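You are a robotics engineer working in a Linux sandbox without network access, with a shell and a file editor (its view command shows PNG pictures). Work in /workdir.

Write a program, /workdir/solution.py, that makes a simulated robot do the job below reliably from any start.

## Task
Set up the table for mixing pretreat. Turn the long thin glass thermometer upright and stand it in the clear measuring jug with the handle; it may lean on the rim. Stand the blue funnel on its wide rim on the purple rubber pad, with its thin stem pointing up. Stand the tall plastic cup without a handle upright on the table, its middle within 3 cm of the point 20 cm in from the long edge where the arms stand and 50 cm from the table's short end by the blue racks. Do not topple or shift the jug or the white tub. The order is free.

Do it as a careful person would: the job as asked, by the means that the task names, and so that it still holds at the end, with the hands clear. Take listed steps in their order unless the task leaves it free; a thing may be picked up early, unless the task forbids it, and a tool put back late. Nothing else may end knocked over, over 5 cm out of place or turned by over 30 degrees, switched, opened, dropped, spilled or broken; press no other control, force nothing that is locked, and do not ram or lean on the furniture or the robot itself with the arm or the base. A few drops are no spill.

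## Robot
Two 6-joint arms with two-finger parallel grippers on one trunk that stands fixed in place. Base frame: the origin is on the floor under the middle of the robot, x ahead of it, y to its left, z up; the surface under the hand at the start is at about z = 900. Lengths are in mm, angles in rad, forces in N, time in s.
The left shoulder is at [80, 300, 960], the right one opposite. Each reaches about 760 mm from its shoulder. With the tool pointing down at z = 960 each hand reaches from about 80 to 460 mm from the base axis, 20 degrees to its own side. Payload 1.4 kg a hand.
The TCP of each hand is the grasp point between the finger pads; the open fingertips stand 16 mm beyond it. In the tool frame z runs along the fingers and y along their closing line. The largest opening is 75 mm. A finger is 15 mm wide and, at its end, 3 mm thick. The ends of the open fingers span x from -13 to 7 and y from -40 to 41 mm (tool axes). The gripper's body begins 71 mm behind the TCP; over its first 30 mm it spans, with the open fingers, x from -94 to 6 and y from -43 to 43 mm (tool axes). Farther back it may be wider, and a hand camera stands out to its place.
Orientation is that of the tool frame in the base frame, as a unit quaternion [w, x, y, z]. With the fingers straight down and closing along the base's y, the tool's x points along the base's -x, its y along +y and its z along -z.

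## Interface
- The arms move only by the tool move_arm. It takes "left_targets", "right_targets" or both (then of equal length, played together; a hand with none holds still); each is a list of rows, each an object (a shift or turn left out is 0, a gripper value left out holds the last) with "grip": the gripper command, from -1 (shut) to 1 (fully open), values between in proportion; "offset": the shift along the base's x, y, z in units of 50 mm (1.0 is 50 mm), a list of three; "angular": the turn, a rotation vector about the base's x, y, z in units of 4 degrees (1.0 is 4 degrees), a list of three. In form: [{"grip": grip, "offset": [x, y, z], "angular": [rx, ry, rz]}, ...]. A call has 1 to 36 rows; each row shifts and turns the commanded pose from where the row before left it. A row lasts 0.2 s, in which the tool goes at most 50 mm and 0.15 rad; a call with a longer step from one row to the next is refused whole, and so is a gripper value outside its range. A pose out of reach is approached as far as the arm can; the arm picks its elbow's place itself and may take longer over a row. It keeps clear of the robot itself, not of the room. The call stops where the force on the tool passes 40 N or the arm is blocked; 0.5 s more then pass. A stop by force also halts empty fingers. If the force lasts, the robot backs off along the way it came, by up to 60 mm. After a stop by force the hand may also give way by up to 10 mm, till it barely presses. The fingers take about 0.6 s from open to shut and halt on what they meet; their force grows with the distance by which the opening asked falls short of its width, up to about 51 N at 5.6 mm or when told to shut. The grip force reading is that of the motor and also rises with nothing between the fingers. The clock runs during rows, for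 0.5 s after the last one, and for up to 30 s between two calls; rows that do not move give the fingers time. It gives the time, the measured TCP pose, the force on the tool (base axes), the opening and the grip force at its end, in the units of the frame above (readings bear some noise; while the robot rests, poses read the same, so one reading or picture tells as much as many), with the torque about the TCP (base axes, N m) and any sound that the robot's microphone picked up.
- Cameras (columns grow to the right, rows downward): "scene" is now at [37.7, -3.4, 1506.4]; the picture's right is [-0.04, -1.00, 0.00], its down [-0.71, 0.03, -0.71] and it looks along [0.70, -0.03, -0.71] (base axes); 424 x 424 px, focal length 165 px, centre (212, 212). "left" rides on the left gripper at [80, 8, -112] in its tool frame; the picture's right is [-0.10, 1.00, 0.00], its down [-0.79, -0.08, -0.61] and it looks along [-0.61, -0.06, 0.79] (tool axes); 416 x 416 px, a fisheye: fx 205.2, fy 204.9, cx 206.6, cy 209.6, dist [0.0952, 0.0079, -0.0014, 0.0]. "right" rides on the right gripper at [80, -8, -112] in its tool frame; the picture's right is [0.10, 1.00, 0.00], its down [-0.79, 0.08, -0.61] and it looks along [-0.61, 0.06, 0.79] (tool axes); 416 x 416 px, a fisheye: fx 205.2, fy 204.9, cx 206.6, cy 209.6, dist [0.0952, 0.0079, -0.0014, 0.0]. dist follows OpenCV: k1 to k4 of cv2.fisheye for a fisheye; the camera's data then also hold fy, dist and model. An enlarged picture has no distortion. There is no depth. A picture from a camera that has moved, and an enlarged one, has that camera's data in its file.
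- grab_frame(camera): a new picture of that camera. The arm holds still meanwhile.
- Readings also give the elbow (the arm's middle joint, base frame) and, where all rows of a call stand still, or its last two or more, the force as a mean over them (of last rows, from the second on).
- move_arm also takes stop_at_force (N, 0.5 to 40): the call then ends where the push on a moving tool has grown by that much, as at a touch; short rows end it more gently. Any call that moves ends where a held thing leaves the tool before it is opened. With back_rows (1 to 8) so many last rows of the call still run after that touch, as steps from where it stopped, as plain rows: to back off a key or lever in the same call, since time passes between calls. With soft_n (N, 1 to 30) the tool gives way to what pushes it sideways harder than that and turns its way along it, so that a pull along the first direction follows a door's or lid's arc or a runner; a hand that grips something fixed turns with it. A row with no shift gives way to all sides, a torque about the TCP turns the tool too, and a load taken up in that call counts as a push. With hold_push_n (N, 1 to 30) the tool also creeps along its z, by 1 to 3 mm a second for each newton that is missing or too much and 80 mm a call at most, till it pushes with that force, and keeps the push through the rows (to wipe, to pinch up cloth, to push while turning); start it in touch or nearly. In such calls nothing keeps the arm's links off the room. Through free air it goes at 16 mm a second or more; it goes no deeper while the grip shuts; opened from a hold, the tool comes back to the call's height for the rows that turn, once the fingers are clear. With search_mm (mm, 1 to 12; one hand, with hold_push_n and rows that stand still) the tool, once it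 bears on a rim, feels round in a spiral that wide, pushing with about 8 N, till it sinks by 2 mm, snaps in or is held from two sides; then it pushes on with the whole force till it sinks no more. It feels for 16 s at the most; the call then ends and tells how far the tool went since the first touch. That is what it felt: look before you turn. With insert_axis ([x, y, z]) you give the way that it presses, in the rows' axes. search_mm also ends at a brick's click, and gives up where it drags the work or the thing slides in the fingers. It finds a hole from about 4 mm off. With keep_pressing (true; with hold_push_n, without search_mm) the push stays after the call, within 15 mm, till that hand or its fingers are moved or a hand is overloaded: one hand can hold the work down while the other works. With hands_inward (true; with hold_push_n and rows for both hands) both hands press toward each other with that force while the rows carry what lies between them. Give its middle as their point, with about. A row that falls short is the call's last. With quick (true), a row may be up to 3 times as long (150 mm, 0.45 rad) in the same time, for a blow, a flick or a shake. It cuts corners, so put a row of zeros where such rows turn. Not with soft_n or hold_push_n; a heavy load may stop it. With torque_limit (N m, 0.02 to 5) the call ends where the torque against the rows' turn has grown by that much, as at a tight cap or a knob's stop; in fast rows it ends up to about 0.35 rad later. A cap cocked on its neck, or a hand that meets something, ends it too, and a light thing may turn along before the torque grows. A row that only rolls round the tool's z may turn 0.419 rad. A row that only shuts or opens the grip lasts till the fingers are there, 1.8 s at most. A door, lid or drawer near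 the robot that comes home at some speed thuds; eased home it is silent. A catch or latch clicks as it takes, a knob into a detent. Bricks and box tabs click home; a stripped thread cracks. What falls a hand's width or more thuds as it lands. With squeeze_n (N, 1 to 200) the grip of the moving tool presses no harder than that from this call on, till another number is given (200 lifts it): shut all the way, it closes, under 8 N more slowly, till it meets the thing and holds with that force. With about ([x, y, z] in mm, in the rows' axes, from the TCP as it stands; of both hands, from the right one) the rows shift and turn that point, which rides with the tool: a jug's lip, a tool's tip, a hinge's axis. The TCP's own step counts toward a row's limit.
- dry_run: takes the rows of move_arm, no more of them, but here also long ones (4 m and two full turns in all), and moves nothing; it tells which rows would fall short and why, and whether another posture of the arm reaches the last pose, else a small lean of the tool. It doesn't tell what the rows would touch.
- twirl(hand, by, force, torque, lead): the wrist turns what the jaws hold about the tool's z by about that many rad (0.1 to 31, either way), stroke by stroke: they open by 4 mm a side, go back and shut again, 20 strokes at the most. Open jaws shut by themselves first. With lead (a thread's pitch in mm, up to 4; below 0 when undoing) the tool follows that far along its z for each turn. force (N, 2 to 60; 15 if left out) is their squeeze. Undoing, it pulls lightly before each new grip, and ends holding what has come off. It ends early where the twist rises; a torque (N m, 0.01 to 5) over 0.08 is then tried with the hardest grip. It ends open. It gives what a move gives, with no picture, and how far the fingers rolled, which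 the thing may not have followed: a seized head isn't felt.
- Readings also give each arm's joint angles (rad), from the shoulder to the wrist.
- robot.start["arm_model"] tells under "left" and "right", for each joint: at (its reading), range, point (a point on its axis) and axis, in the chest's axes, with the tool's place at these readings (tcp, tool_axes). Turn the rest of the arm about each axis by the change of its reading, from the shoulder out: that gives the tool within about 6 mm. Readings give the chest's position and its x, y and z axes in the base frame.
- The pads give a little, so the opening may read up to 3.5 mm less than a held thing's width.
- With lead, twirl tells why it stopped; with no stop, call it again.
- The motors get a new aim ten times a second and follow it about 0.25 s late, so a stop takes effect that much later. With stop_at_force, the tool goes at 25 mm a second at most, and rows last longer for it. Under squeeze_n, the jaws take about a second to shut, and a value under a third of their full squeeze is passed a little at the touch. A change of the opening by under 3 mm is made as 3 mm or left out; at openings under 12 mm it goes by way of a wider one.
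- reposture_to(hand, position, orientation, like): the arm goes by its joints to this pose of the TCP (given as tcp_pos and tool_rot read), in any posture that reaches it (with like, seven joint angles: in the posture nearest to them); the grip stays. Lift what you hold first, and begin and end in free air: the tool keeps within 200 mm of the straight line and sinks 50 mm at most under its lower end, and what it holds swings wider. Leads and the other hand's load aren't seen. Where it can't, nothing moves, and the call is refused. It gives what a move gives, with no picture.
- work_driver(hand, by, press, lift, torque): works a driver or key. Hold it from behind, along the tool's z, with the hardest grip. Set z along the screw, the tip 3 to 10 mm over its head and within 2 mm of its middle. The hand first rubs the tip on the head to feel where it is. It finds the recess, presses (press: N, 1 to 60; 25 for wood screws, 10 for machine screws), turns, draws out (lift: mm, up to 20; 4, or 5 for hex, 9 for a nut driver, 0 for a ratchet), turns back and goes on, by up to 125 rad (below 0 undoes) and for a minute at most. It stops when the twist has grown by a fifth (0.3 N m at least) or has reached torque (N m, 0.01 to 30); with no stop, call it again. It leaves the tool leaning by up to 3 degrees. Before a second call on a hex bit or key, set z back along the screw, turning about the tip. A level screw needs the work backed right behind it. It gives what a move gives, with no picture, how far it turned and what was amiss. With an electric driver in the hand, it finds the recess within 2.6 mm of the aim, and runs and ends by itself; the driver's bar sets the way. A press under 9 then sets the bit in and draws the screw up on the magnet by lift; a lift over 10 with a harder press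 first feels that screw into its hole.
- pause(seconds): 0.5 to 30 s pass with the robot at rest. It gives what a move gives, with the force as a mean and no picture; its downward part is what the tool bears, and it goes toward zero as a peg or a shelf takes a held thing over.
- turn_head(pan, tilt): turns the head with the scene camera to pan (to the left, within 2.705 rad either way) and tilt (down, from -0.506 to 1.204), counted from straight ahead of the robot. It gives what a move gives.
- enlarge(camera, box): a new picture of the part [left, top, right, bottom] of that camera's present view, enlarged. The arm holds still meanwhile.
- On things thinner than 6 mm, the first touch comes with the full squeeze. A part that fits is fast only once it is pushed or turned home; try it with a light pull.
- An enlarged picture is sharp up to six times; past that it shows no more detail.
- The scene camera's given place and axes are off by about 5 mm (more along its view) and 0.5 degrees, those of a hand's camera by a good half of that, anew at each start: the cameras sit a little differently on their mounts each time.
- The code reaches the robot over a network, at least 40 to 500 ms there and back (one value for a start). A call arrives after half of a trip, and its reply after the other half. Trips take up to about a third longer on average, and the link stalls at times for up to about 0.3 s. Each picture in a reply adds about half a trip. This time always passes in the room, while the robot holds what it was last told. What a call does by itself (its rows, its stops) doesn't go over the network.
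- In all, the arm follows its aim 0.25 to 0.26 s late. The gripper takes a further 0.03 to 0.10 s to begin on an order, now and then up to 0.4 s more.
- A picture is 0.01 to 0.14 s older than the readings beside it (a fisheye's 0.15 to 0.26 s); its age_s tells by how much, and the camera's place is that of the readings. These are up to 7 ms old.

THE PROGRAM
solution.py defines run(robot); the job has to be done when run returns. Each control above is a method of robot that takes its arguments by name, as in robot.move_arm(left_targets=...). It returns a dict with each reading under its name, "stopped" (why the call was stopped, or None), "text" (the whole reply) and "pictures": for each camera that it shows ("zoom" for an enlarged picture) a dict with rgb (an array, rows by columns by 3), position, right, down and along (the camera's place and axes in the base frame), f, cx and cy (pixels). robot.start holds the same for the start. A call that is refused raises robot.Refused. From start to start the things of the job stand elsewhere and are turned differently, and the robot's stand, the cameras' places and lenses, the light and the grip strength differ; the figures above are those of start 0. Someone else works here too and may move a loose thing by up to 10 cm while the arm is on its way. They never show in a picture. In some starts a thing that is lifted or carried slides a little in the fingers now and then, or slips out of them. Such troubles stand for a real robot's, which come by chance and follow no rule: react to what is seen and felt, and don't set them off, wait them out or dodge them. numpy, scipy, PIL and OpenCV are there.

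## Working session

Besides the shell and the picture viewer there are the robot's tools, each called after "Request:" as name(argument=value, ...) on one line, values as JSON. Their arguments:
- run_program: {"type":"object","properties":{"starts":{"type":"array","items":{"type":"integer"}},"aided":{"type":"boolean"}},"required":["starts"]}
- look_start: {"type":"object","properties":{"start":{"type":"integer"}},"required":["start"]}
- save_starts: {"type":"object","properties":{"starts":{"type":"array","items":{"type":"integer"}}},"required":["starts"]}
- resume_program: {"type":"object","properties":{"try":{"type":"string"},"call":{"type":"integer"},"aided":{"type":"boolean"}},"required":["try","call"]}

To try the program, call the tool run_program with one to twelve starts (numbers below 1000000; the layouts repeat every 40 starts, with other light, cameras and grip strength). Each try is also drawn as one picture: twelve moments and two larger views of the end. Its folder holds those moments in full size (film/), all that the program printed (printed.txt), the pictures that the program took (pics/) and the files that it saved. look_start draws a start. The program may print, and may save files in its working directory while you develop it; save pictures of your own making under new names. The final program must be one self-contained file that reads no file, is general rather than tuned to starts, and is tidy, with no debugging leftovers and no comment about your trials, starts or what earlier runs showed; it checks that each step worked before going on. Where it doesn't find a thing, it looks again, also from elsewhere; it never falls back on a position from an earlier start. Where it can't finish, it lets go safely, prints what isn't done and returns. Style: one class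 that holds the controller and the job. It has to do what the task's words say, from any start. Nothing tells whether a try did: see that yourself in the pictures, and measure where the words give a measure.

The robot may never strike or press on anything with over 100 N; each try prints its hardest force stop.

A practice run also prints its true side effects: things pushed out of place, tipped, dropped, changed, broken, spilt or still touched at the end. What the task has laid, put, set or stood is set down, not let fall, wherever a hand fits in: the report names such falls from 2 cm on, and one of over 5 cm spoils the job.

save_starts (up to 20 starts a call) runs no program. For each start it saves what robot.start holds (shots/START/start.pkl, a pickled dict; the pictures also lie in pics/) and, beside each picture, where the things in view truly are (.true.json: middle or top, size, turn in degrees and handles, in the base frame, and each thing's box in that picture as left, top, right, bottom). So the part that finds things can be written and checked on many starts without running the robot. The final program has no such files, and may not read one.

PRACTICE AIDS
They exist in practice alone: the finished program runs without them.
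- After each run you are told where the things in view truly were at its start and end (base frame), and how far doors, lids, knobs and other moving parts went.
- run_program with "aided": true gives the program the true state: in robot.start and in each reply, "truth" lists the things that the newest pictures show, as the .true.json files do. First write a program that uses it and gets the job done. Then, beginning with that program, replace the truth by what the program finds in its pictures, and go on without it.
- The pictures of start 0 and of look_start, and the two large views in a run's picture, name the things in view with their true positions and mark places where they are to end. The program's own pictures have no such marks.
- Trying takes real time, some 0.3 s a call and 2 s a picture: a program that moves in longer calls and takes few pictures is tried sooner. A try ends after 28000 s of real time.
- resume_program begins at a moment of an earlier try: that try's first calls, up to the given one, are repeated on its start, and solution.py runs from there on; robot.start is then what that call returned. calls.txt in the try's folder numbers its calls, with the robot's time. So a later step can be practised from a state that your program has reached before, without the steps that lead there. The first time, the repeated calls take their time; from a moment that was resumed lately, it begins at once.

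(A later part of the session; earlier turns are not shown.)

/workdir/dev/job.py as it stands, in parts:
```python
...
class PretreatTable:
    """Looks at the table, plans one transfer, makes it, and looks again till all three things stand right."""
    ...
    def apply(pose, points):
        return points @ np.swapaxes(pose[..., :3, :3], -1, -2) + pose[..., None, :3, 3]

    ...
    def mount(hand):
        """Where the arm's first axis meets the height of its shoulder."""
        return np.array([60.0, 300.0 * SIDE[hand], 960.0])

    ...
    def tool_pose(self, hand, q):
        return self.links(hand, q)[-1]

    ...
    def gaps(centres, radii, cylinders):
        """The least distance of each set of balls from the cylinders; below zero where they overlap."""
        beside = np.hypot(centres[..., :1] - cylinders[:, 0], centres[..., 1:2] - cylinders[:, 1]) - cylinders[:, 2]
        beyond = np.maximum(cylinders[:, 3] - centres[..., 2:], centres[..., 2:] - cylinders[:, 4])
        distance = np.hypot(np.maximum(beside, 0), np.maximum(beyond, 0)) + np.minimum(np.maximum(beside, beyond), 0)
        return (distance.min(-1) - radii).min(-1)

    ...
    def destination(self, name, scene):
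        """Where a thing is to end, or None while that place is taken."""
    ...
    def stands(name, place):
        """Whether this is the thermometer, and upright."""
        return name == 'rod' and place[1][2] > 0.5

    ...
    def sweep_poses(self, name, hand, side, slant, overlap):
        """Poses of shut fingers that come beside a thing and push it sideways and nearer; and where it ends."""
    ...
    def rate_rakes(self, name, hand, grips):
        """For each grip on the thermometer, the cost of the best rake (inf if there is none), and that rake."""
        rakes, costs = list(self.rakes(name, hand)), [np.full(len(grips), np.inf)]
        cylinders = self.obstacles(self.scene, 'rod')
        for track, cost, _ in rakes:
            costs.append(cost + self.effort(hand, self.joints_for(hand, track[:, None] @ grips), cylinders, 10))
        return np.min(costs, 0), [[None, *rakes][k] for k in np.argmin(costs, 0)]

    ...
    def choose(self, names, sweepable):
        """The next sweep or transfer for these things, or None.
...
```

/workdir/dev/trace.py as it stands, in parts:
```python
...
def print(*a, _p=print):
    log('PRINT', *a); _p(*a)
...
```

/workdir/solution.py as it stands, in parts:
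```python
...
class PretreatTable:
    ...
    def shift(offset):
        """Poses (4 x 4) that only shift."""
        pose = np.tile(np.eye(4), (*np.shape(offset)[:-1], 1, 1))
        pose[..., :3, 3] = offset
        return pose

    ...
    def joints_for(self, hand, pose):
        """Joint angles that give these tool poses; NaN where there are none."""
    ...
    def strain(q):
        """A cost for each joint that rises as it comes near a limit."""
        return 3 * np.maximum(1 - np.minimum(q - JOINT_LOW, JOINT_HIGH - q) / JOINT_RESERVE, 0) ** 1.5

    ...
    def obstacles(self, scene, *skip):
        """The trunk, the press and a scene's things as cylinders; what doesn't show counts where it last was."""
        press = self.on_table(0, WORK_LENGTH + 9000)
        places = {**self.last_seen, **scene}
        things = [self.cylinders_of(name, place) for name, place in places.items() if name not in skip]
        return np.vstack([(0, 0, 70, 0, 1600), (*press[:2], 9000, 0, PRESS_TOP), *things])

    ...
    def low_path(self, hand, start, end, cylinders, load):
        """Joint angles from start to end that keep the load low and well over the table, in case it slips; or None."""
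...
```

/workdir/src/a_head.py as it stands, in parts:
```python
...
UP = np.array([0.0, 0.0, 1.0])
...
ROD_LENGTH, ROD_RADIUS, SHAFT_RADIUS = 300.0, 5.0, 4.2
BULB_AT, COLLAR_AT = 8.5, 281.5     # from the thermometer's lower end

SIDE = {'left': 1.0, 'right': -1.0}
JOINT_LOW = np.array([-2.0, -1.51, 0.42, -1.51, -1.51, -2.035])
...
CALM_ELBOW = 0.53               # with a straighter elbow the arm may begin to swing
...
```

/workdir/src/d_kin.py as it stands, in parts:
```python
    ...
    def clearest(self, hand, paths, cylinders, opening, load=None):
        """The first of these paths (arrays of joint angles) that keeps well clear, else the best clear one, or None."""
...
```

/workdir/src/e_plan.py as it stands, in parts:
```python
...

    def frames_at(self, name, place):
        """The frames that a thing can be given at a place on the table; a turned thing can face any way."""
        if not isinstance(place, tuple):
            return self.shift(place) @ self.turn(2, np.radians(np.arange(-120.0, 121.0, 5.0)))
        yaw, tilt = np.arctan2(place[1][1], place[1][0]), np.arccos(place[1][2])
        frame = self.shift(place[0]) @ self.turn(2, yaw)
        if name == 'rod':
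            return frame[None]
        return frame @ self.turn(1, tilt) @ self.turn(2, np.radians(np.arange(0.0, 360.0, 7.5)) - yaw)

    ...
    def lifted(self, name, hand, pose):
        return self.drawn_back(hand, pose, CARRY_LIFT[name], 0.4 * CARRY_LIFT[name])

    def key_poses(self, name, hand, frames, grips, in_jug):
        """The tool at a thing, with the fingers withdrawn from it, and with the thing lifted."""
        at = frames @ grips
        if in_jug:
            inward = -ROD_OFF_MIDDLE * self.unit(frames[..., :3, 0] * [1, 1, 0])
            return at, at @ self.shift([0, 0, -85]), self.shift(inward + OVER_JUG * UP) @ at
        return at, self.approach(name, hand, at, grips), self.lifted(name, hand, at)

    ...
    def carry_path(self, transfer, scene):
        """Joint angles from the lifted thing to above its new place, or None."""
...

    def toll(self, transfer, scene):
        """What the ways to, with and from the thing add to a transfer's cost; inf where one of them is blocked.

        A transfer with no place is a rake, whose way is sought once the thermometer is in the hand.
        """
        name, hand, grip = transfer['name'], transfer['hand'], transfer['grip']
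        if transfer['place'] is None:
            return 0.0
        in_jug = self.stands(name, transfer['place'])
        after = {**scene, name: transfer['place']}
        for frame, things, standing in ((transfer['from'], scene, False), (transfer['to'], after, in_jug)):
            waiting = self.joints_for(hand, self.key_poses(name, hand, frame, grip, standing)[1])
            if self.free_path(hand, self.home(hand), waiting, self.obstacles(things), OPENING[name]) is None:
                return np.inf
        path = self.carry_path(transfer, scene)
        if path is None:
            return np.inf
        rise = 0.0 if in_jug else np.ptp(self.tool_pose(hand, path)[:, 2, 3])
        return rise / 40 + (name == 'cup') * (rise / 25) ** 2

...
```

View /workdir/dev/v6198b.png

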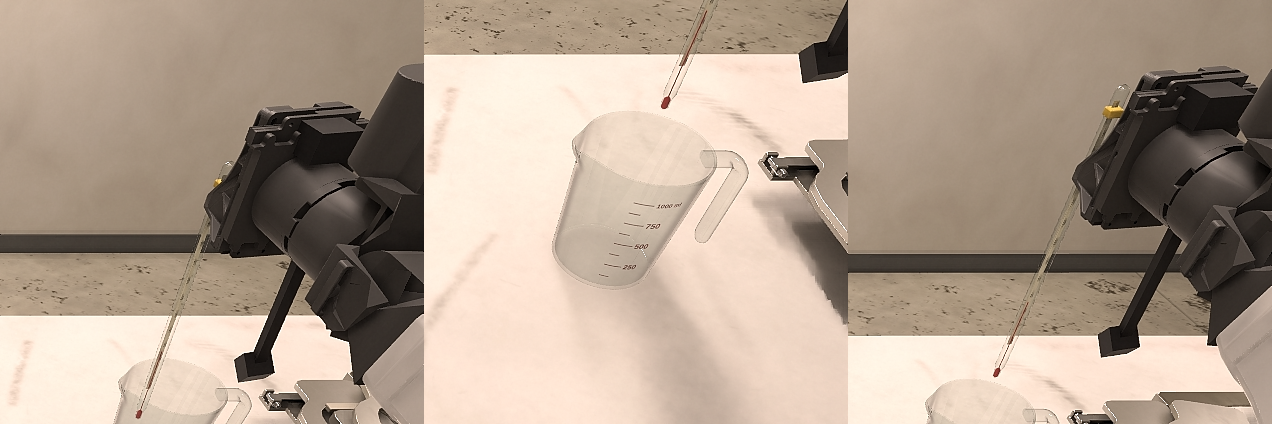

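```bash
cd /workdir && grep -n "def fit_marks" -A42 src/*.py | cut -d- -f3- | cut -c1-130; grep -n "def strain" -A8 src/d_kin.py; grep -n "def patches" -A25 src/*.py | cut -d- -f3-; cat dev/hook_swing.py dev/build.sh; cat dev/t73.py; head -30 dev/t65.py
```

```text
src/c_find.py:271:    def fit_marks(self, view, marks, spread, doubt, bulb='red'):
        """Adjusts parameters till bulb and collar, which marks(x) gives, are where the picture shows them.

        Looks up to about doubt mm from where they are expected. Returns the parameters, the independent ways in which
        they may still be off (one standard deviation in each row), and the colours that were seen.
        """
        x, seen = np.zeros(len(spread)), {}
        for k, colour in enumerate((bulb, 'yellow')):
            expected = marks(x)[k]
            scale = view['focal'][0] / np.linalg.norm(expected - view['eye'])
            patches = self.cores(view, colour) if colour == 'pale red' else self.patches(view, colour)
            spots = [(min(strength / scale ** 2, 10), pixels.mean(0)) for strength, pixels in patches
                     if len(pixels) < (300, 700)[k] * scale ** 2]
            weights = [strength * np.exp(-2 * np.sum((at - self.project(view, expected)) ** 2) / (scale * doubt) ** 2)
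                       for strength, at in spots]
            if spots and max(weights) > 1:
                seen[colour] = k, spots[np.argmax(weights)][1], scale

        def misfit(x):
            pixels = self.project(view, marks(x * spread))
            return np.concatenate([x] + [(pixels[k] - at) / (1.5 * scale) for k, at, scale in seen.values()])

        fit = least_squares(misfit, x)
        return fit.x * spread, np.linalg.cholesky(np.linalg.inv(fit.jac.T @ fit.jac)).T * spread, list(seen)

73:    def strain(q):
74-        """A cost for each joint that rises as it comes near a limit."""
75-        return 3 * np.maximum(1 - np.minimum(q - JOINT_LOW, JOINT_HIGH - q) / JOINT_RESERVE, 0) ** 1.5
76-
77-    def drawn_back(self, hand, pose, up, back):
78-        """The pose raised, and drawn back toward the arm's own axis."""
79-        return self.shift(up * UP - back * self.heading(self.bearing(hand, pose[..., :3, 3]))) @ pose
80-
81-    # ------------------------------------------------------------------ keeping clear
src/c_find.py:64:    def patches(self, view, colour):
        """Patches of a colour as (strength, pixels), the strongest first."""
        excess = self.excess(view, colour)
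        count, labels, stats, _ = cv2.connectedComponentsWithStats(((excess > 0) & ~view['hidden']).astype(np.uint8))
        strengths = np.bincount(labels.ravel(), np.maximum(excess, 0).ravel(), count)
        order = [k for k in np.argsort(-strengths) if k > 0 and stats[k, cv2.CC_STAT_AREA] >= 3]
        return [(strengths[k], np.argwhere(labels == k)[:, ::-1] + 0.5) for k in order[:60]]

    def cores(self, view, colour):
        """Those patches cut down to where their colour is deepest, as a pale bulb may run into the red column."""
        excess = self.excess(view, colour)
        for strength, pixels in self.patches(view, colour):
            columns, rows = pixels.astype(int).T
            depth = excess[rows, columns]
            core = depth > depth.max() / 2
            yield min(strength, 2 * depth[core].sum()), pixels[core]

    def rank_places(self, view, name, feet):
        """How well the outline of an upright cup, jug or tub shows with its foot at each of these places."""
        (r0, _), (r1, height), (rim, top) = PROFILE[name][0], PROFILE[name][1], PROFILE[name][-1]
        offset = view['eye'] - feet
        bearing = np.arctan2(offset[:, 1], offset[:, 0])[:, None]
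        radius_at_eye = r0 + (r1 - r0) / height * offset[:, 2:]
        half = np.arccos(np.clip(radius_at_eye / np.hypot(offset[:, :1], offset[:, 1:2]), -1, 1))
        around = np.linspace(0, 2 * np.pi, 16, endpoint=False)
        up = np.linspace(0.08, 0.88, 7)[:, None]


_carry, _swing = Traced.carry, Traced.sight_swing
def _induced(s, t):
    if not (s.stands(t['name'], t['place']) and not getattr(s, 'induced', False)):
        return _carry(s, t)
    s.induced = True; h = t['hand']; end = s.joints_for(h, s.key_poses('rod', h, t['to'], t['grip'], True)[2]); cyl = s.obstacles(s.scene, 'rod')
    best = None
    for a in np.radians([40, 32, 25]):
        frames = (s.shift(s.grid(40, 40))[:, None] @ s.turn(2, np.arange(24) * np.pi / 12) @ s.shift([-200, 0, 5])).reshape(-1, 4, 4)
        b = s.body_balls('rod'); c = s.apply(frames, b[:, :3]); frames = frames[np.minimum(s.gaps(c, b[:, 3], cyl), s.edge_gap(c).min(1)) > 20]
        g = s.swung(t['grip'], a)
        P = np.array([s.shift(30 * UP) @ t['grip'], s.shift(3 * UP) @ t['grip'], s.shift(3 * UP) @ s.swung(t['grip'], a / 2), s.shift(3 * UP) @ g, s.shift(30 * UP) @ g])
        q = s.joints_for(h, frames @ P[:, None]); e = s.effort(h, q, cyl, 10)
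        if e.min() < 12: best = a, q[:, e.argmin()]; break
    if best is None:
        s.fake = 0.6; s.L('  raised FAKE'); return _carry(s, t)
    a, q = best; s.L('  raised by', np.degrees(a))
    p0 = s.low_path(h, s.true_joints(h), q[0], cyl, s.load('rod', t['grip'])); s.follow(h, p0, 0.6)
    s.follow(h, s.through(q, 0.04), 0.25)
    s.robot.grab_frame(camera='scene'); s.L('  now', s.tr('rod'))
    path = s.low_path(h, s.true_joints(h), end, cyl, s.load('rod', s.swung(t['grip'], a)))
    s.follow(h, path, 0.6); t['way back'] = np.vstack([path[::-1], q[::-1], p0[::-1]])
def _faked(s, h, g):
    r = _swing(s, h, g); f = getattr(s, 'fake', 0); s.fake = 0; return f or r
Traced.carry, Traced.sight_swing = _induced, _faked
cd /workdir; cat src/a_head.py src/b_optics.py src/c_find.py src/d_kin.py src/e_plan.py src/f_move.py src/g_look.py src/h_job.py > dev/job.py; cat dev/job.py "$@" > solution.py; python3 -m py_compile solution.py
# far-cup cases, rakes and sweeps fall short of their plan; old choice against new choice
exec(open('dev/t56.py').read().split("def play")[0])
def old_choose(J,names,sweepable):
    if sw:=J.next_sweep(sweepable): return sw
    far=J.far_ones(names,10)
    if far and 'rod' in names:
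        others=tuple(n for n in names if n not in (*far,'rod'))
        if t:=J.next_rake(far) or J.next_transfer(others): return t
    return J.next_transfer(names)
def play(J,rng,choose):
    o=[]; names=('cup','funnel','rod'); sweeps=dict.fromkeys(M.FAR,16); count=dict.fromkeys(names,12); moved=False
    for k in range(45):
        if not names: return o,True
        m=choose(J,tuple(n for n in names if count[n]>0),[n for n in names if sweeps.get(n)])
        if m is None: o.append('STUCK'); return o,False
        n=m['name']
        if not moved and n in M.FAR and J.remoteness(J.scene[n])[0]>660:
            moved=True; p=J.scene[n]
            for _ in range(30):
                J.scene[n]=p
                if shove(J,n,rng,60,100) and J.remoteness(J.scene[n])[0]>J.remoteness(p)[0]+30: break
            o.append('MOVED-%s%d'%(n[0],J.remoteness(J.scene[n])[0])); continue
        if 'grip' not in m:
            sweeps[n]-=1
            for slant,overlap in itertools.product(np.radians(np.arange(-9,20,3)),range(14,46,2)):
                poses,place=J.sweep_poses(n,m['hand'],m['side'],slant,overlap)
                if np.allclose(poses,m['poses']): J.scene[n]=J.scene[n]+rng.uniform(0.7,1)*(place-J.scene[n]); break
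            o.append('sw'+n[0]); continue
        count[n]-=1
        if 'raked' in m:
            n=m['raked']; _,(r,)=J.rate_rakes(n,m['hand'],m['grip'][None]); J.scene[n]=J.scene[n]+rng.uniform(0.55,1)*(r[2]-J.scene[n]); o.append('RAKE'+n[0]); continue
        dest=J.destination(n,J.scene); final=dest is not None and np.allclose(np.hstack(dest),np.hstack(m['place']))
        o.append(n[0]+m['hand'][0]+('' if final else '*')); J.scene[n]=m['place']; J.laid[n].append(m['place'])
        names=tuple(x for x in names if x!=n)+(() if final else (n,))
    o.append('LONG'); return o,False
def one(seed):
    out=[]
    for choose in (old_choose,PretreatTable.choose):
        J,rng=start(seed); o,ok=play(J,rng,choose); out.append((ok,' '.join(o)))
        if J.handle is None: out.append(out[0]); break
    if not out[1][0]: pickle.dump(J.__dict__,open('dev/stuck/far%d.pkl'%seed,'wb'))
    return '%d old %s new %s | %s'%(seed,out[0][0],out[1][0],out[1][1])+('' if out[0][1]==out[1][1] else '  || OLD '+out[0][1])
if __name__=='__main__':
    with Pool(2) as p:
        for r in p.imap_unordered(one,range(int(sys.argv[1]),int(sys.argv[2])) if len(sys.argv)==3 else list(map(int,sys.argv[1:]))): print(r,flush=True)
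import sys,glob,json,time,numpy as np; sys.path.insert(0,'dev')
from job import *
from PIL import Image
np.set_printoptions(precision=2,suppress=True,linewidth=200)
def shot(f):
    d=json.load(open(f)); d['rgb']=np.array(Image.open(f[:-5]+'.png').convert('RGB')); return d
def overviews(run):
    fs=sorted(f for f in glob.glob(run+'/pics/*_zoom.json')); ds=[json.load(open(f)) for f in fs]; out=[]
    for i in range(len(fs)-2):
        a,b,c=ds[i:i+3]; n=[int(f.split('/')[-1].split('_')[0]) for f in fs[i:i+3]]
        if n[2]-n[0]==2 and abs(a['f']-b['f'])<1 and abs(a['f']-c['f'])<1 and a['f']<600 and abs(a['cx']-212)<12 and abs(b['cx']+c['cx']-2*a['cx'])<12 and abs(b['cx']-c['cx'])>300: out.append(fs[i:i+3])
    return out
def load(J,fs): return J.stitch([J.as_view(shot(f)) for f in fs])
def judge(J,v):
    J.scene={}; J.last_seen={}; v=J.displaced(v,J.head_error)
    pad=J.find_pad(v); fu=J.find_funnel(v,pad); feet={} if fu is None else {'funnel':fu}; w=J.without(v,feet)
    keep=MIN_MERIT['cup']; MIN_MERIT['cup']=-1; up=J.find_vessel(w,'cup',feet.values()); MIN_MERIT['cup']=keep
    t0=time.time(); m,pl=J.find_fallen_cup(w,feet.values())
    return J.rank_places(w,'cup',up[None])[0],up,m,pl,time.time()-t0
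if __name__=='__main__':
  for run in sys.argv[1:]:
    J=PretreatTable.__new__(PretreatTable); O=overviews(run); J.find_table(load(J,O[0]))
    for fs in O[:9]:
        mu,up,m,pl,dt=judge(J,load(J,fs))
        print(fs[0][5:],'up %.2f'%mu,up[:2].round(),'lying %.2f'%m,(pl[0]+70*pl[1])[:2].round(),'yaw %.0f'%np.degrees(np.arctan2(pl[1][1],pl[1][0])),'%.1fs'%dt,flush=True)
```

```bash
cd /workdir && python3 - <<'E'
import re
def sub(f,a,b):
    s=open(f).read(); assert s.count(a)==1,(f,a,s.count(a)); open(f,'w').write(s.replace(a,b))
sub('src/a_head.py',"BULB_AT, COLLAR_AT = 8.5, 281.5     # from the thermometer's lower end\n",
"BULB_AT, COLLAR_AT = 8.5, 281.5     # from the thermometer's lower end\nCAUGHT_AT = 270.0                   # the grip once it has slid down till its collar rests on the fingers\n")
sub('src/e_plan.py','''    def frames_at(self, name, place):''','''    def slid(self, grip, length):
        """The grip once the thermometer has slid that far through the fingers, bulb first."""
        return self.shift([length, 0, 0]) @ grip

    def frames_at(self, name, place):''')
sub('src/e_plan.py','''    def toll(self, transfer, scene):''','''    def path_over_jug(self, transfer):
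        """Joint angles from the lifted thermometer to above the jug, or None.

        As far as the arm allows, they keep it clear of the rim even if it slides down to its collar on the way.
        """
        hand, grip = transfer['hand'], transfer['grip']
        start = self.joints_for(hand, self.lifted('rod', hand, transfer['from'] @ grip))
        above = self.key_poses('rod', hand, transfer['to'], grip, True)[2]
        cylinders, most_strain = self.obstacles(self.scene, 'rod'), self.strain(self.joints_for(hand, above)).sum() + 1
        for length in np.arange(CAUGHT_AT - grip[0, 3], 10, -12):
            end = self.joints_for(hand, self.shift(length * UP) @ above)
            if end[2] > CALM_ELBOW and self.strain(end).sum() < most_strain:
                load = np.vstack([self.load('rod', grip), self.load('rod', self.slid(grip, length))[:3]])
                path = self.low_path(hand, start, end, cylinders, load)
                if path is not None:
                    return path
        return self.carry_path(transfer, self.scene)

    def toll(self, transfer, scene):''')
E
sh dev/build.sh; cp clean_091.py solution.py; sed -n 1,45p dev/t56.py; nproc
```

```text
exec(open('dev/t42.py').read().split("def one")[0])
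import itertools, copy
PretreatTable.low_path_=PretreatTable.low_path
def quick(self,hand,a,b,cyl,load):
    if np.isnan([a,b]).any(): return None
    p=self.free_path(hand,a,b,cyl,10,load)
    return p if p is not None else self.low_path_(hand,a,b,cyl,load)
PretreatTable.low_path=quick
def free(J,n,p,margin):
    h=J.handle; J.handle=J.true_handle; r=J.room_for(n,p,J.scene); J.handle=h; return r>margin
def shove(J,n,rng,lo,hi,margin=8):
    for _ in range(60):
        d=rng.uniform(lo,hi)*J.heading(rng.uniform(0,2*np.pi)); p=J.scene[n]
        q=(p[0]+d,J.heading(np.arctan2(p[1][1],p[1][0])+rng.normal()*0.1)) if n=='rod' else np.append((p+d)[:2],900)
        if free(J,n,q,margin): J.scene[n]=q; return True
def start(seed):
    rng=np.random.default_rng(seed); s=seed%40; J=make(s)
    J.play={h:rng.normal(size=6)@PLAY_MODES for h in SIDE}
    if seed//40%2:
        for n in ('cup','funnel','rod'): shove(J,n,rng,0,30,20)
    J.corner=J.corner+np.append(rng.normal(size=2)*3,0)
    return J,rng
def play(J,rng,moved_at,slip):
    o=[]; names=('cup','funnel','rod'); sweeps=dict.fromkeys(M.FAR,16); count=dict.fromkeys(names,12)
    for k in range(45):
        if not names: return o,True
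        sw=J.next_sweep([n for n in names if sweeps.get(n)]); m=sw or J.choose(tuple(n for n in names if count[n]>0))
        if m is None: o.append('STUCK'); return o,False
        n=m['name']
        if k==moved_at and shove(J,n,rng,40,100): o.append('MOVED-'+n[0]); J.mistrust[n,m['hand']][m.get('number',0)]+=1.5*(not sw); continue
        if sw:
            sweeps[n]-=1
            for slant,overlap in itertools.product(np.radians(np.arange(-9,20,3)),range(14,46,2)):
                poses,place=J.sweep_poses(n,sw['hand'],sw['side'],slant,overlap)
                if np.allclose(poses,sw['poses']): J.scene[n]=place; break
            o.append('sw'+n[0]); continue
        count[n]-=1
        if 'raked' in m:
            n=m['raked']; _,(r,)=J.rate_rakes(n,m['hand'],m['grip'][None]); J.scene[n]=r[2]; o.append('RAKE'+n[0]); continue
        if rng.uniform()<slip:
            p=J.carry_path(m,J.scene); F=(J.tool_pose(m['hand'],p)@np.linalg.inv(m['grip']))[rng.integers(len(p))]
            if n=='rod':
                way=J.heading(np.arctan2(F[1,0],F[0,0])+rng.normal()*0.3); mid=F[:3,3]+150*F[:3,0]+rng.normal(size=3)*30; q=(np.append(mid[:2],905)-150*way,way)
            else: q=np.append(F[:2,3]+rng.normal(size=2)*10,900)
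            if free(J,n,q,0):
2
```

```bash
cd /workdir && cat > dev/t78.py <<'E'
exec(open('dev/t56.py').read().split("def play")[0])
def one(seed):
    PretreatTable.low_path=quick
    J,rng=start(seed); names=('cup','funnel','rod'); sweeps=dict.fromkeys(M.FAR,16)
    for k in range(30):
        m=J.choose(names,[n for n in names if sweeps.get(n)])
        if m is None: return '%d stuck'%seed
        n=m['name']
        if 'grip' not in m:
            sweeps[n]-=1
            for slant,overlap in itertools.product(np.radians(np.arange(-9,20,3)),range(14,46,2)):
                poses,place=J.sweep_poses(n,m['hand'],m['side'],slant,overlap)
                if np.allclose(poses,m['poses']): J.scene[n]=place; break
            continue
        if 'raked' in m:
            n=m['raked']; _,(r,)=J.rate_rakes(n,m['hand'],m['grip'][None]); J.scene[n]=r[2]; continue
        if J.stands(n,m['place']): break
        dest=J.destination(n,J.scene); final=dest is not None and np.allclose(np.hstack(dest),np.hstack(m['place']))
        J.scene[n]=m['place']; J.laid[n].append(m['place']); names=tuple(x for x in names if x!=n)+(() if final else (n,))
    PretreatTable.low_path=PretreatTable.low_path_
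    h,g=m['hand'],m['grip']; want=M.CAUGHT_AT-g[0,3]; t0=time.time(); old=J.carry_path(m,J.scene); t1=time.time(); new=J.path_over_jug(m); t2=time.time()
    load=J.load('rod',J.slid(g,want)); cyl=np.array([(*J.scene['jug'][:2],60,0,1045)])
    def gap(p): return J.gaps(J.apply(J.tool_pose(h,p),load[:,:3]),load[:,3],cyl).min()
    def mid(p): return (J.tool_pose(h,p)@np.linalg.inv(g)@J.shift([150,0,0]))[:,2,3].mean()-900
    got=J.tool_pose(h,new[-1])[2,3]-J.tool_pose(h,old[-1])[2,3]
    return '%3d %-5s jugD %3.0f at %3.0f want %2.0f got %2.0f gap old %3.0f new %3.0f  mean h %3.0f %3.0f len %d %d elbow %.2f %.2f strain %.1f %.1f t %.1f %.1f'%(seed,h,np.hypot(*(J.scene['jug']-J.mount(h))[:2]),g[0,3],want,got,gap(old),gap(new),mid(old),mid(new),len(old),len(new),old[-1,2],new[-1,2],J.strain(old[-1]).sum(),J.strain(new[-1]).sum(),t1-t0,t2-t1)
if __name__=='__main__':
    import time
    with Pool(2) as p:
        for r in p.imap(one,range(int(sys.argv[1]),int(sys.argv[2]))): print(r,flush=True)
E
time OMP_NUM_THREADS=1 timeout 560 python3 dev/t78.py 0 40
```

```text
  0 right jugD 547 at 227 want 43 got 43 gap old  -0 new  43  mean h 149 185 len 94 79 elbow 1.61 1.38 strain 0.0 0.0 t 0.9 1.1
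  1 right jugD 507 at 230 want 40 got 40 gap old   2 new  43  mean h 214 263 len 87 88 elbow 1.40 1.12 strain 0.0 0.0 t 1.5 1.1
  2 right jugD 430 at 258 want 12 got 12 gap old  30 new  43  mean h 181 186 len 92 103 elbow 0.95 0.80 strain 0.0 0.0 t 1.2 1.6
  3 left  jugD 601 at 255 want 15 got  0 gap old  28 new  28  mean h 196 196 len 97 97 elbow 0.68 0.68 strain 0.0 0.0 t 0.8 1.0
  4 right jugD 373 at 205 want 65 got 65 gap old -22 new  43  mean h 173 195 len 75 71 elbow 1.77 1.37 strain 0.0 0.0 t 0.9 0.9
  5 right jugD 444 at 205 want 65 got 65 gap old -24 new  36  mean h 169 203 len 90 93 elbow 1.69 1.28 strain 0.0 0.0 t 1.2 1.3
  6 right jugD 523 at 202 want 68 got 68 gap old -26 new  40  mean h 171 219 len 108 81 elbow 1.77 1.43 strain 0.0 0.0 t 0.7 0.7
  7 right jugD 381 at 233 want 37 got 37 gap old   6 new  43  mean h 216 238 len 88 89 elbow 1.31 0.99 strain 0.0 0.0 t 1.1 1.2
  8 left  jugD 710 at 202 want 68 got  0 gap old -25 new -25  mean h 158 158 len 65 65 elbow 0.63 0.63 strain 0.2 0.2 t 0.7 0.7
  9 right jugD 408 at 233 want 37 got 37 gap old   6 new  43  mean h 213 226 len 85 80 elbow 1.26 0.92 strain 0.0 0.0 t 0.9 1.0
 10 right jugD 483 at 230 want 40 got 40 gap old   2 new  42  mean h 168 256 len 95 79 elbow 1.47 1.20 strain 0.0 0.0 t 1.1 1.0
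 11 right jugD 306 at 208 want 62 got 62 gap old -19 new  43  mean h 195 228 len 91 87 elbow 1.50 1.00 strain 0.0 0.0 t 0.9 1.1
 12 right jugD 371 at 205 want 65 got 65 gap old -22 new  43  mean h 169 201 len 110 91 elbow 1.77 1.38 strain 0.0 0.0 t 1.1 1.1
 13 right jugD 327 at 208 want 62 got 62 gap old -19 new  43  mean h 183 226 len 83 82 elbow 1.53 1.05 strain 0.0 0.0 t 0.9 1.0
 14 right jugD 470 at 258 want 12 got 12 gap old  30 new  42  mean h 166 233 len 80 87 elbow 0.77 0.57 strain 0.0 0.7 t 0.9 1.6
 15 right jugD 592 at 255 want 15 got  0 gap old  28 new  28  mean h 224 224 len 109 109 elbow 0.77 0.77 strain 0.0 0.0 t 1.1 1.1
 16 right jugD 405 at 233 want 37 got 37 gap old   6 new  43  mean h 218 239 len 81 85 elbow 1.26 0.93 strain 0.0 0.0 t 0.9 0.9
 17 right jugD 639 at 205 want 65 got 17 gap old -22 new  -5  mean h 208 209 len 71 70 elbow 0.83 0.63 strain 0.0 0.2 t 0.6 0.6
 18 right jugD 393 at 205 want 65 got 65 gap old -22 new  43  mean h 156 216 len 85 67 elbow 1.74 1.34 strain 0.0 0.0 t 0.9 1.2
 19 right jugD 465 at 205 want 65 got 65 gap old -22 new  27  mean h 221 243 len 104 96 elbow 1.62 1.20 strain 0.0 0.0 t 1.0 1.7
 20 right jugD 478 at 205 want 65 got 65 gap old -22 new  43  mean h 147 220 len 95 101 elbow 1.61 1.19 strain 0.0 0.0 t 0.9 0.8
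 21 left  jugD 678 at 202 want 68 got 44 gap old -25 new  19  mean h 167 212 len 84 68 elbow 0.99 0.60 strain 0.0 0.4 t 0.8 0.7
 22 right jugD 513 at 205 want 65 got 65 gap old -23 new  42  mean h 182 243 len 98 76 elbow 1.51 1.07 strain 0.0 0.0 t 1.3 1.7
 23 right jugD 468 at 205 want 65 got 65 gap old -22 new  43  mean h 209 249 len 108 98 elbow 1.63 1.21 strain 0.0 0.0 t 0.9 1.2
 24 right jugD 589 at 205 want 65 got 41 gap old -22 new  19  mean h 182 199 len 79 72 elbow 1.11 0.73 strain 0.0 0.0 t 0.8 0.8
 25 right jugD 554 at 205 want 65 got 65 gap old -22 new  43  mean h 213 234 len 70 80 elbow 1.29 0.73 strain 0.0 0.0 t 1.0 1.1
 26 right jugD 441 at 233 want 37 got 13 gap old   6 new  19  mean h 210 217 len 74 67 elbow 0.80 0.59 strain 0.0 0.5 t 1.0 0.9
 27 left  jugD 641 at 205 want 65 got  0 gap old -22 new -22  mean h 180 180 len 85 85 elbow 0.73 0.73 strain 0.0 0.0 t 0.8 0.9
 28 right jugD 593 at 205 want 65 got 53 gap old -22 new  31  mean h 174 248 len 91 67 elbow 1.16 0.68 strain 0.0 0.0 t 1.2 1.1
 29 right jugD 515 at 208 want 62 got 26 gap old -19 new   7  mean h 238 164 len 91 84 elbow 1.00 0.71 strain 0.0 0.0 t 1.1 1.2
 30 right jugD 537 at 233 want 37 got  0 gap old   6 new   6  mean h 237 237 len 93 93 elbow 0.72 0.72 strain 0.0 0.0 t 0.9 0.9
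 31 right jugD 429 at 230 want 40 got 40 gap old   3 new  43  mean h 227 237 len 105 94 elbow 1.61 1.36 strain 0.0 0.0 t 0.9 1.0
 32 right jugD 455 at 258 want 12 got 12 gap old  31 new  43  mean h 192 202 len 74 73 elbow 0.78 0.58 strain 0.0 0.6 t 0.9 1.1
 33 right jugD 565 at 208 want 62 got 14 gap old -19 new  -5  mean h 167 247 len 80 78 elbow 0.80 0.60 strain 0.0 0.5 t 0.7 1.3
 34 right jugD 474 at 230 want 40 got 40 gap old   3 new  43  mean h 245 254 len 80 82 elbow 1.50 1.24 strain 0.0 0.0 t 1.7 1.9
 35 right jugD 370 at 208 want 62 got 62 gap old -19 new  43  mean h 207 209 len 89 91 elbow 1.44 0.91 strain 0.0 0.0 t 1.0 1.0
 36 right jugD 475 at 205 want 65 got 65 gap old -22 new  43  mean h 158 204 len 89 65 elbow 1.59 1.17 strain 0.0 0.0 t 0.9 0.9
 37 right jugD 528 at 208 want 62 got 14 gap old -19 new  -5  mean h 224 245 len 73 91 elbow 0.85 0.66 strain 0.0 0.0 t 1.3 1.0
 38 right jugD 563 at 205 want 65 got 65 gap old -22 new  43  mean h 206 225 len 86 78 elbow 1.24 0.64 strain 0.0 0.1 t 1.1 0.9
 39 left  jugD 706 at 202 want 68 got  0 gap old -25 new -25  mean h 137 137 len 94 94 elbow 0.70 0.70 strain 0.0 0.0 t 0.8 0.9
real	2m18.206s
user	4m19.501s
sys	0m4.782s
```

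```bash
cd /workdir && python3 - <<'E'
s=open('src/e_plan.py').read()
a=s.index('    def path_over_jug'); b=s.index('    def toll(')
s=s[:a]+'''    def path_over_jug(self, transfer):
        """Joint angles from the lifted thermometer to above the jug, or None.

        Near the jug they rise, as far as the arm allows, so that it clears the rim even if it slides to its collar.
        """
        hand, grip, path = transfer['hand'], transfer['grip'], self.carry_path(transfer, self.scene)
        if path is None:
            return None
        poses, cylinders, load = self.tool_pose(hand, path), self.obstacles(self.scene, 'rod'), self.load('rod', grip)
        distances = np.linalg.norm((self.apply(poses, load[:1, :3])[:, 0] - self.scene['jug'])[:, :2], axis=1)
        shares = np.maximum.accumulate(np.interp(distances, (110, 210), (1, 0))) * np.minimum(np.arange(len(path)) / 20, 1)
        for rise in np.arange(CAUGHT_AT - grip[0, 3], 5, -8):
            raised = self.joints_for(hand, self.shift(np.outer(rise * shares, UP)) @ poses)
            raised[shares == 0] = path[shares == 0]
            calm = (raised[:, 2] >= np.minimum(path[:, 2], CALM_ELBOW) - 0.01).all()
            if calm and self.clearest(hand, [raised], cylinders, 10, load) is not None:
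                return raised
        return path

'''+s[b:]
open('src/e_plan.py','w').write(s)
E
sh dev/build.sh; cp clean_091.py solution.py; grep -n "def joints_for" -A32 src/d_kin.py; sed -i 's/ t %.1f %.1f.%(/ maxstep %.2f t %.1f %.1f'"'"'%(/; s/,t1-t0,t2-t1)/,np.abs(np.diff(new,axis=0)).max(),t1-t0,t2-t1)/' dev/t78.py; time OMP_NUM_THREADS=1 timeout 560 python3 dev/t78.py 0 40
```

```text
53:    def joints_for(self, hand, pose):
54-        """Joint angles that give these tool poses; NaN where there are none."""
55-        wrist = pose[..., :3, 3] - pose[..., :3, :3] @ WRIST_TO_TCP
56-        base = self.bearing(hand, wrist)
57-        local = self.turn(2, -base) @ pose
58-        pitch = (np.arctan2(local[..., 0, 2], local[..., 2, 2]) + np.pi / 4) % (2 * np.pi) - np.pi / 4
59-        wrist = wrist - self.mount(hand)
60-        out = np.hypot(wrist[..., 0], wrist[..., 1]) - 20 - 74 * np.sin(pitch)
61-        up = wrist[..., 2] - 74 * np.cos(pitch)
62-        forearm = np.hypot(60, 245)
63-        bend = np.arccos(np.clip((out ** 2 + up ** 2 - 264 ** 2 - forearm ** 2) / (2 * 264 * forearm), -1, 1))
64-        shoulder = np.arctan2(out, up) - np.arctan2(forearm * np.sin(bend), 264 + forearm * np.cos(bend))
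65-        elbow = bend + np.arctan2(60, 245)
66-        q = np.stack([base, shoulder, elbow, pitch - shoulder - elbow, -np.arcsin(np.clip(local[..., 1, 2], -1, 1)),
67-                      np.arctan2(local[..., 1, 0], local[..., 1, 1])], -1)
68-        readings = q - self.play[hand]
69-        allowed = ((readings >= JOINT_LOW) & (readings <= JOINT_HIGH)).all(-1) & (bend > 0)
70-        return np.where(allowed[..., None], q, np.nan)
71-
72-    @staticmethod
73-    def strain(q):
74-        """A cost for each joint that rises as it comes near a limit."""
75-        return 3 * np.maximum(1 - np.minimum(q - JOINT_LOW, JOINT_HIGH - q) / JOINT_RESERVE, 0) ** 1.5
76-
77-    def drawn_back(self, hand, pose, up, back):
78-        """The pose raised, and drawn back toward the arm's own axis."""
79-        return self.shift(up * UP - back * self.heading(self.bearing(hand, pose[..., :3, 3]))) @ pose
80-
81-    # ------------------------------------------------------------------ keeping clear
82-
83-    def cylinders_of(self, name, place):
84-        """A thing as upright cylinders (x, y, radius, bottom, top); a leaning thermometer overhangs to any side."""
85-        if name == 'pad':
  0 right jugD 547 at 227 want 43 got 43 gap old  -0 new  43  mean h 149 158 len 94 94 elbow 1.61 1.38 strain 0.0 0.0 maxstep 0.04 t 0.8 0.8
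  1 right jugD 507 at 230 want 40 got 40 gap old   2 new  42  mean h 214 225 len 87 87 elbow 1.40 1.12 strain 0.0 0.0 maxstep 0.04 t 1.5 1.5
  2 right jugD 430 at 258 want 12 got 12 gap old  30 new  42  mean h 181 188 len 92 92 elbow 0.95 0.80 strain 0.0 0.0 maxstep 0.04 t 1.3 1.3
  3 left  jugD 601 at 255 want 15 got  0 gap old  28 new  28  mean h 196 196 len 97 97 elbow 0.68 0.68 strain 0.0 0.0 maxstep 0.04 t 0.9 0.9
  4 right jugD 373 at 205 want 65 got 65 gap old -22 new  43  mean h 173 192 len 75 75 elbow 1.77 1.37 strain 0.0 0.0 maxstep 0.07 t 0.8 0.9
  5 right jugD 444 at 205 want 65 got 65 gap old -24 new  41  mean h 169 198 len 90 90 elbow 1.69 1.28 strain 0.0 0.0 maxstep 0.06 t 1.3 1.3
  6 right jugD 523 at 202 want 68 got 68 gap old -26 new  32  mean h 171 217 len 108 108 elbow 1.77 1.43 strain 0.0 0.0 maxstep 0.04 t 0.7 0.7
  7 right jugD 381 at 233 want 37 got 37 gap old   6 new  43  mean h 216 232 len 88 88 elbow 1.31 0.99 strain 0.0 0.0 maxstep 0.04 t 1.1 1.1
  8 left  jugD 710 at 202 want 68 got  0 gap old -25 new -25  mean h 158 158 len 65 65 elbow 0.63 0.63 strain 0.2 0.2 maxstep 0.04 t 0.7 0.7
  9 right jugD 408 at 233 want 37 got 37 gap old   6 new  43  mean h 213 227 len 85 85 elbow 1.26 0.92 strain 0.0 0.0 maxstep 0.04 t 1.0 1.0
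 10 right jugD 483 at 230 want 40 got 40 gap old   2 new  42  mean h 168 178 len 95 95 elbow 1.47 1.20 strain 0.0 0.0 maxstep 0.04 t 1.0 1.0
 11 right jugD 306 at 208 want 62 got 62 gap old -19 new  43  mean h 195 215 len 91 91 elbow 1.50 1.00 strain 0.0 0.0 maxstep 0.04 t 0.9 0.9
 12 right jugD 371 at 205 want 65 got 65 gap old -22 new  43  mean h 169 184 len 110 110 elbow 1.77 1.38 strain 0.0 0.0 maxstep 0.05 t 1.1 1.2
 13 right jugD 327 at 208 want 62 got 62 gap old -19 new  43  mean h 183 201 len 83 83 elbow 1.53 1.05 strain 0.0 0.0 maxstep 0.05 t 0.9 0.9
 14 right jugD 470 at 258 want 12 got 12 gap old  30 new  42  mean h 166 168 len 80 80 elbow 0.77 0.57 strain 0.0 0.7 maxstep 0.06 t 0.9 0.9
 15 right jugD 592 at 255 want 15 got 15 gap old  28 new  43  mean h 224 233 len 109 109 elbow 0.77 0.54 strain 0.0 1.1 maxstep 0.04 t 1.0 1.0
 16 right jugD 405 at 233 want 37 got 37 gap old   6 new  43  mean h 218 235 len 81 81 elbow 1.26 0.93 strain 0.0 0.0 maxstep 0.04 t 1.0 1.0
 17 right jugD 639 at 205 want 65 got 17 gap old -22 new  -5  mean h 208 213 len 71 71 elbow 0.83 0.63 strain 0.0 0.2 maxstep 0.04 t 0.7 0.6
 18 right jugD 393 at 205 want 65 got 65 gap old -22 new  43  mean h 156 170 len 85 85 elbow 1.74 1.34 strain 0.0 0.0 maxstep 0.04 t 1.1 1.0
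 19 right jugD 465 at 205 want 65 got 33 gap old -22 new  11  mean h 221 250 len 104 104 elbow 1.62 1.42 strain 0.0 0.0 maxstep 0.04 t 1.0 1.0
 20 right jugD 478 at 205 want 65 got 65 gap old -22 new  43  mean h 147 174 len 95 95 elbow 1.61 1.19 strain 0.0 0.0 maxstep 0.06 t 0.9 0.9
 21 left  jugD 678 at 202 want 68 got 44 gap old -25 new  19  mean h 167 175 len 84 84 elbow 0.99 0.60 strain 0.0 0.4 maxstep 0.07 t 0.9 0.9
 22 right jugD 513 at 205 want 65 got 65 gap old -23 new  42  mean h 182 197 len 98 98 elbow 1.51 1.07 strain 0.0 0.0 maxstep 0.07 t 1.3 1.4
 23 right jugD 468 at 205 want 65 got 65 gap old -22 new  43  mean h 209 256 len 108 108 elbow 1.63 1.21 strain 0.0 0.0 maxstep 0.04 t 1.0 1.0
 24 right jugD 589 at 205 want 65 got 49 gap old -22 new  27  mean h 182 199 len 79 79 elbow 1.11 0.62 strain 0.0 0.3 maxstep 0.08 t 0.9 0.9
 25 right jugD 554 at 205 want 65 got 65 gap old -22 new  43  mean h 213 235 len 70 70 elbow 1.29 0.73 strain 0.0 0.0 maxstep 0.09 t 1.0 1.0
 26 right jugD 441 at 233 want 37 got 13 gap old   6 new  19  mean h 210 215 len 74 74 elbow 0.80 0.59 strain 0.0 0.5 maxstep 0.04 t 0.8 0.9
 27 left  jugD 641 at 205 want 65 got  9 gap old -22 new -13  mean h 180 186 len 85 85 elbow 0.73 0.61 strain 0.0 0.3 maxstep 0.04 t 0.8 0.9
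 28 right jugD 593 at 205 want 65 got 49 gap old -22 new  27  mean h 174 183 len 91 91 elbow 1.16 0.73 strain 0.0 0.0 maxstep 0.07 t 1.2 1.2
 29 right jugD 515 at 208 want 62 got 30 gap old -19 new  11  mean h 238 245 len 91 91 elbow 1.00 0.65 strain 0.0 0.1 maxstep 0.04 t 1.0 1.0
 30 right jugD 537 at 233 want 37 got  5 gap old   6 new  11  mean h 237 240 len 93 93 elbow 0.72 0.64 strain 0.0 0.1 maxstep 0.04 t 0.8 0.9
 31 right jugD 429 at 230 want 40 got 40 gap old   3 new  43  mean h 227 253 len 105 105 elbow 1.61 1.36 strain 0.0 0.0 maxstep 0.03 t 0.9 0.9
 32 right jugD 455 at 258 want 12 got 12 gap old  31 new  43  mean h 192 197 len 74 74 elbow 0.78 0.58 strain 0.0 0.6 maxstep 0.04 t 0.9 0.9
 33 right jugD 565 at 208 want 62 got 14 gap old -19 new  -5  mean h 167 170 len 80 80 elbow 0.80 0.60 strain 0.0 0.5 maxstep 0.05 t 0.8 0.8
 34 right jugD 474 at 230 want 40 got 40 gap old   3 new  43  mean h 245 279 len 80 80 elbow 1.50 1.24 strain 0.0 0.0 maxstep 0.04 t 1.5 1.6
 35 right jugD 370 at 208 want 62 got 62 gap old -19 new  43  mean h 207 231 len 89 89 elbow 1.44 0.91 strain 0.0 0.0 maxstep 0.04 t 1.0 1.1
 36 right jugD 475 at 205 want 65 got 65 gap old -22 new  43  mean h 158 174 len 89 89 elbow 1.59 1.17 strain 0.0 0.0 maxstep 0.06 t 0.9 0.9
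 37 right jugD 528 at 208 want 62 got 14 gap old -19 new  -5  mean h 224 227 len 73 73 elbow 0.85 0.66 strain 0.0 0.0 maxstep 0.04 t 1.1 1.1
 38 right jugD 563 at 205 want 65 got 65 gap old -22 new  43  mean h 206 223 len 86 86 elbow 1.24 0.64 strain 0.0 0.1 maxstep 0.07 t 1.2 1.2
 39 left  jugD 706 at 202 want 68 got 12 gap old -25 new -13  mean h 137 139 len 94 94 elbow 0.70 0.55 strain 0.0 1.0 maxstep 0.04 t 0.8 0.8
real	2m16.475s
user	4m19.092s
sys	0m4.954s
```

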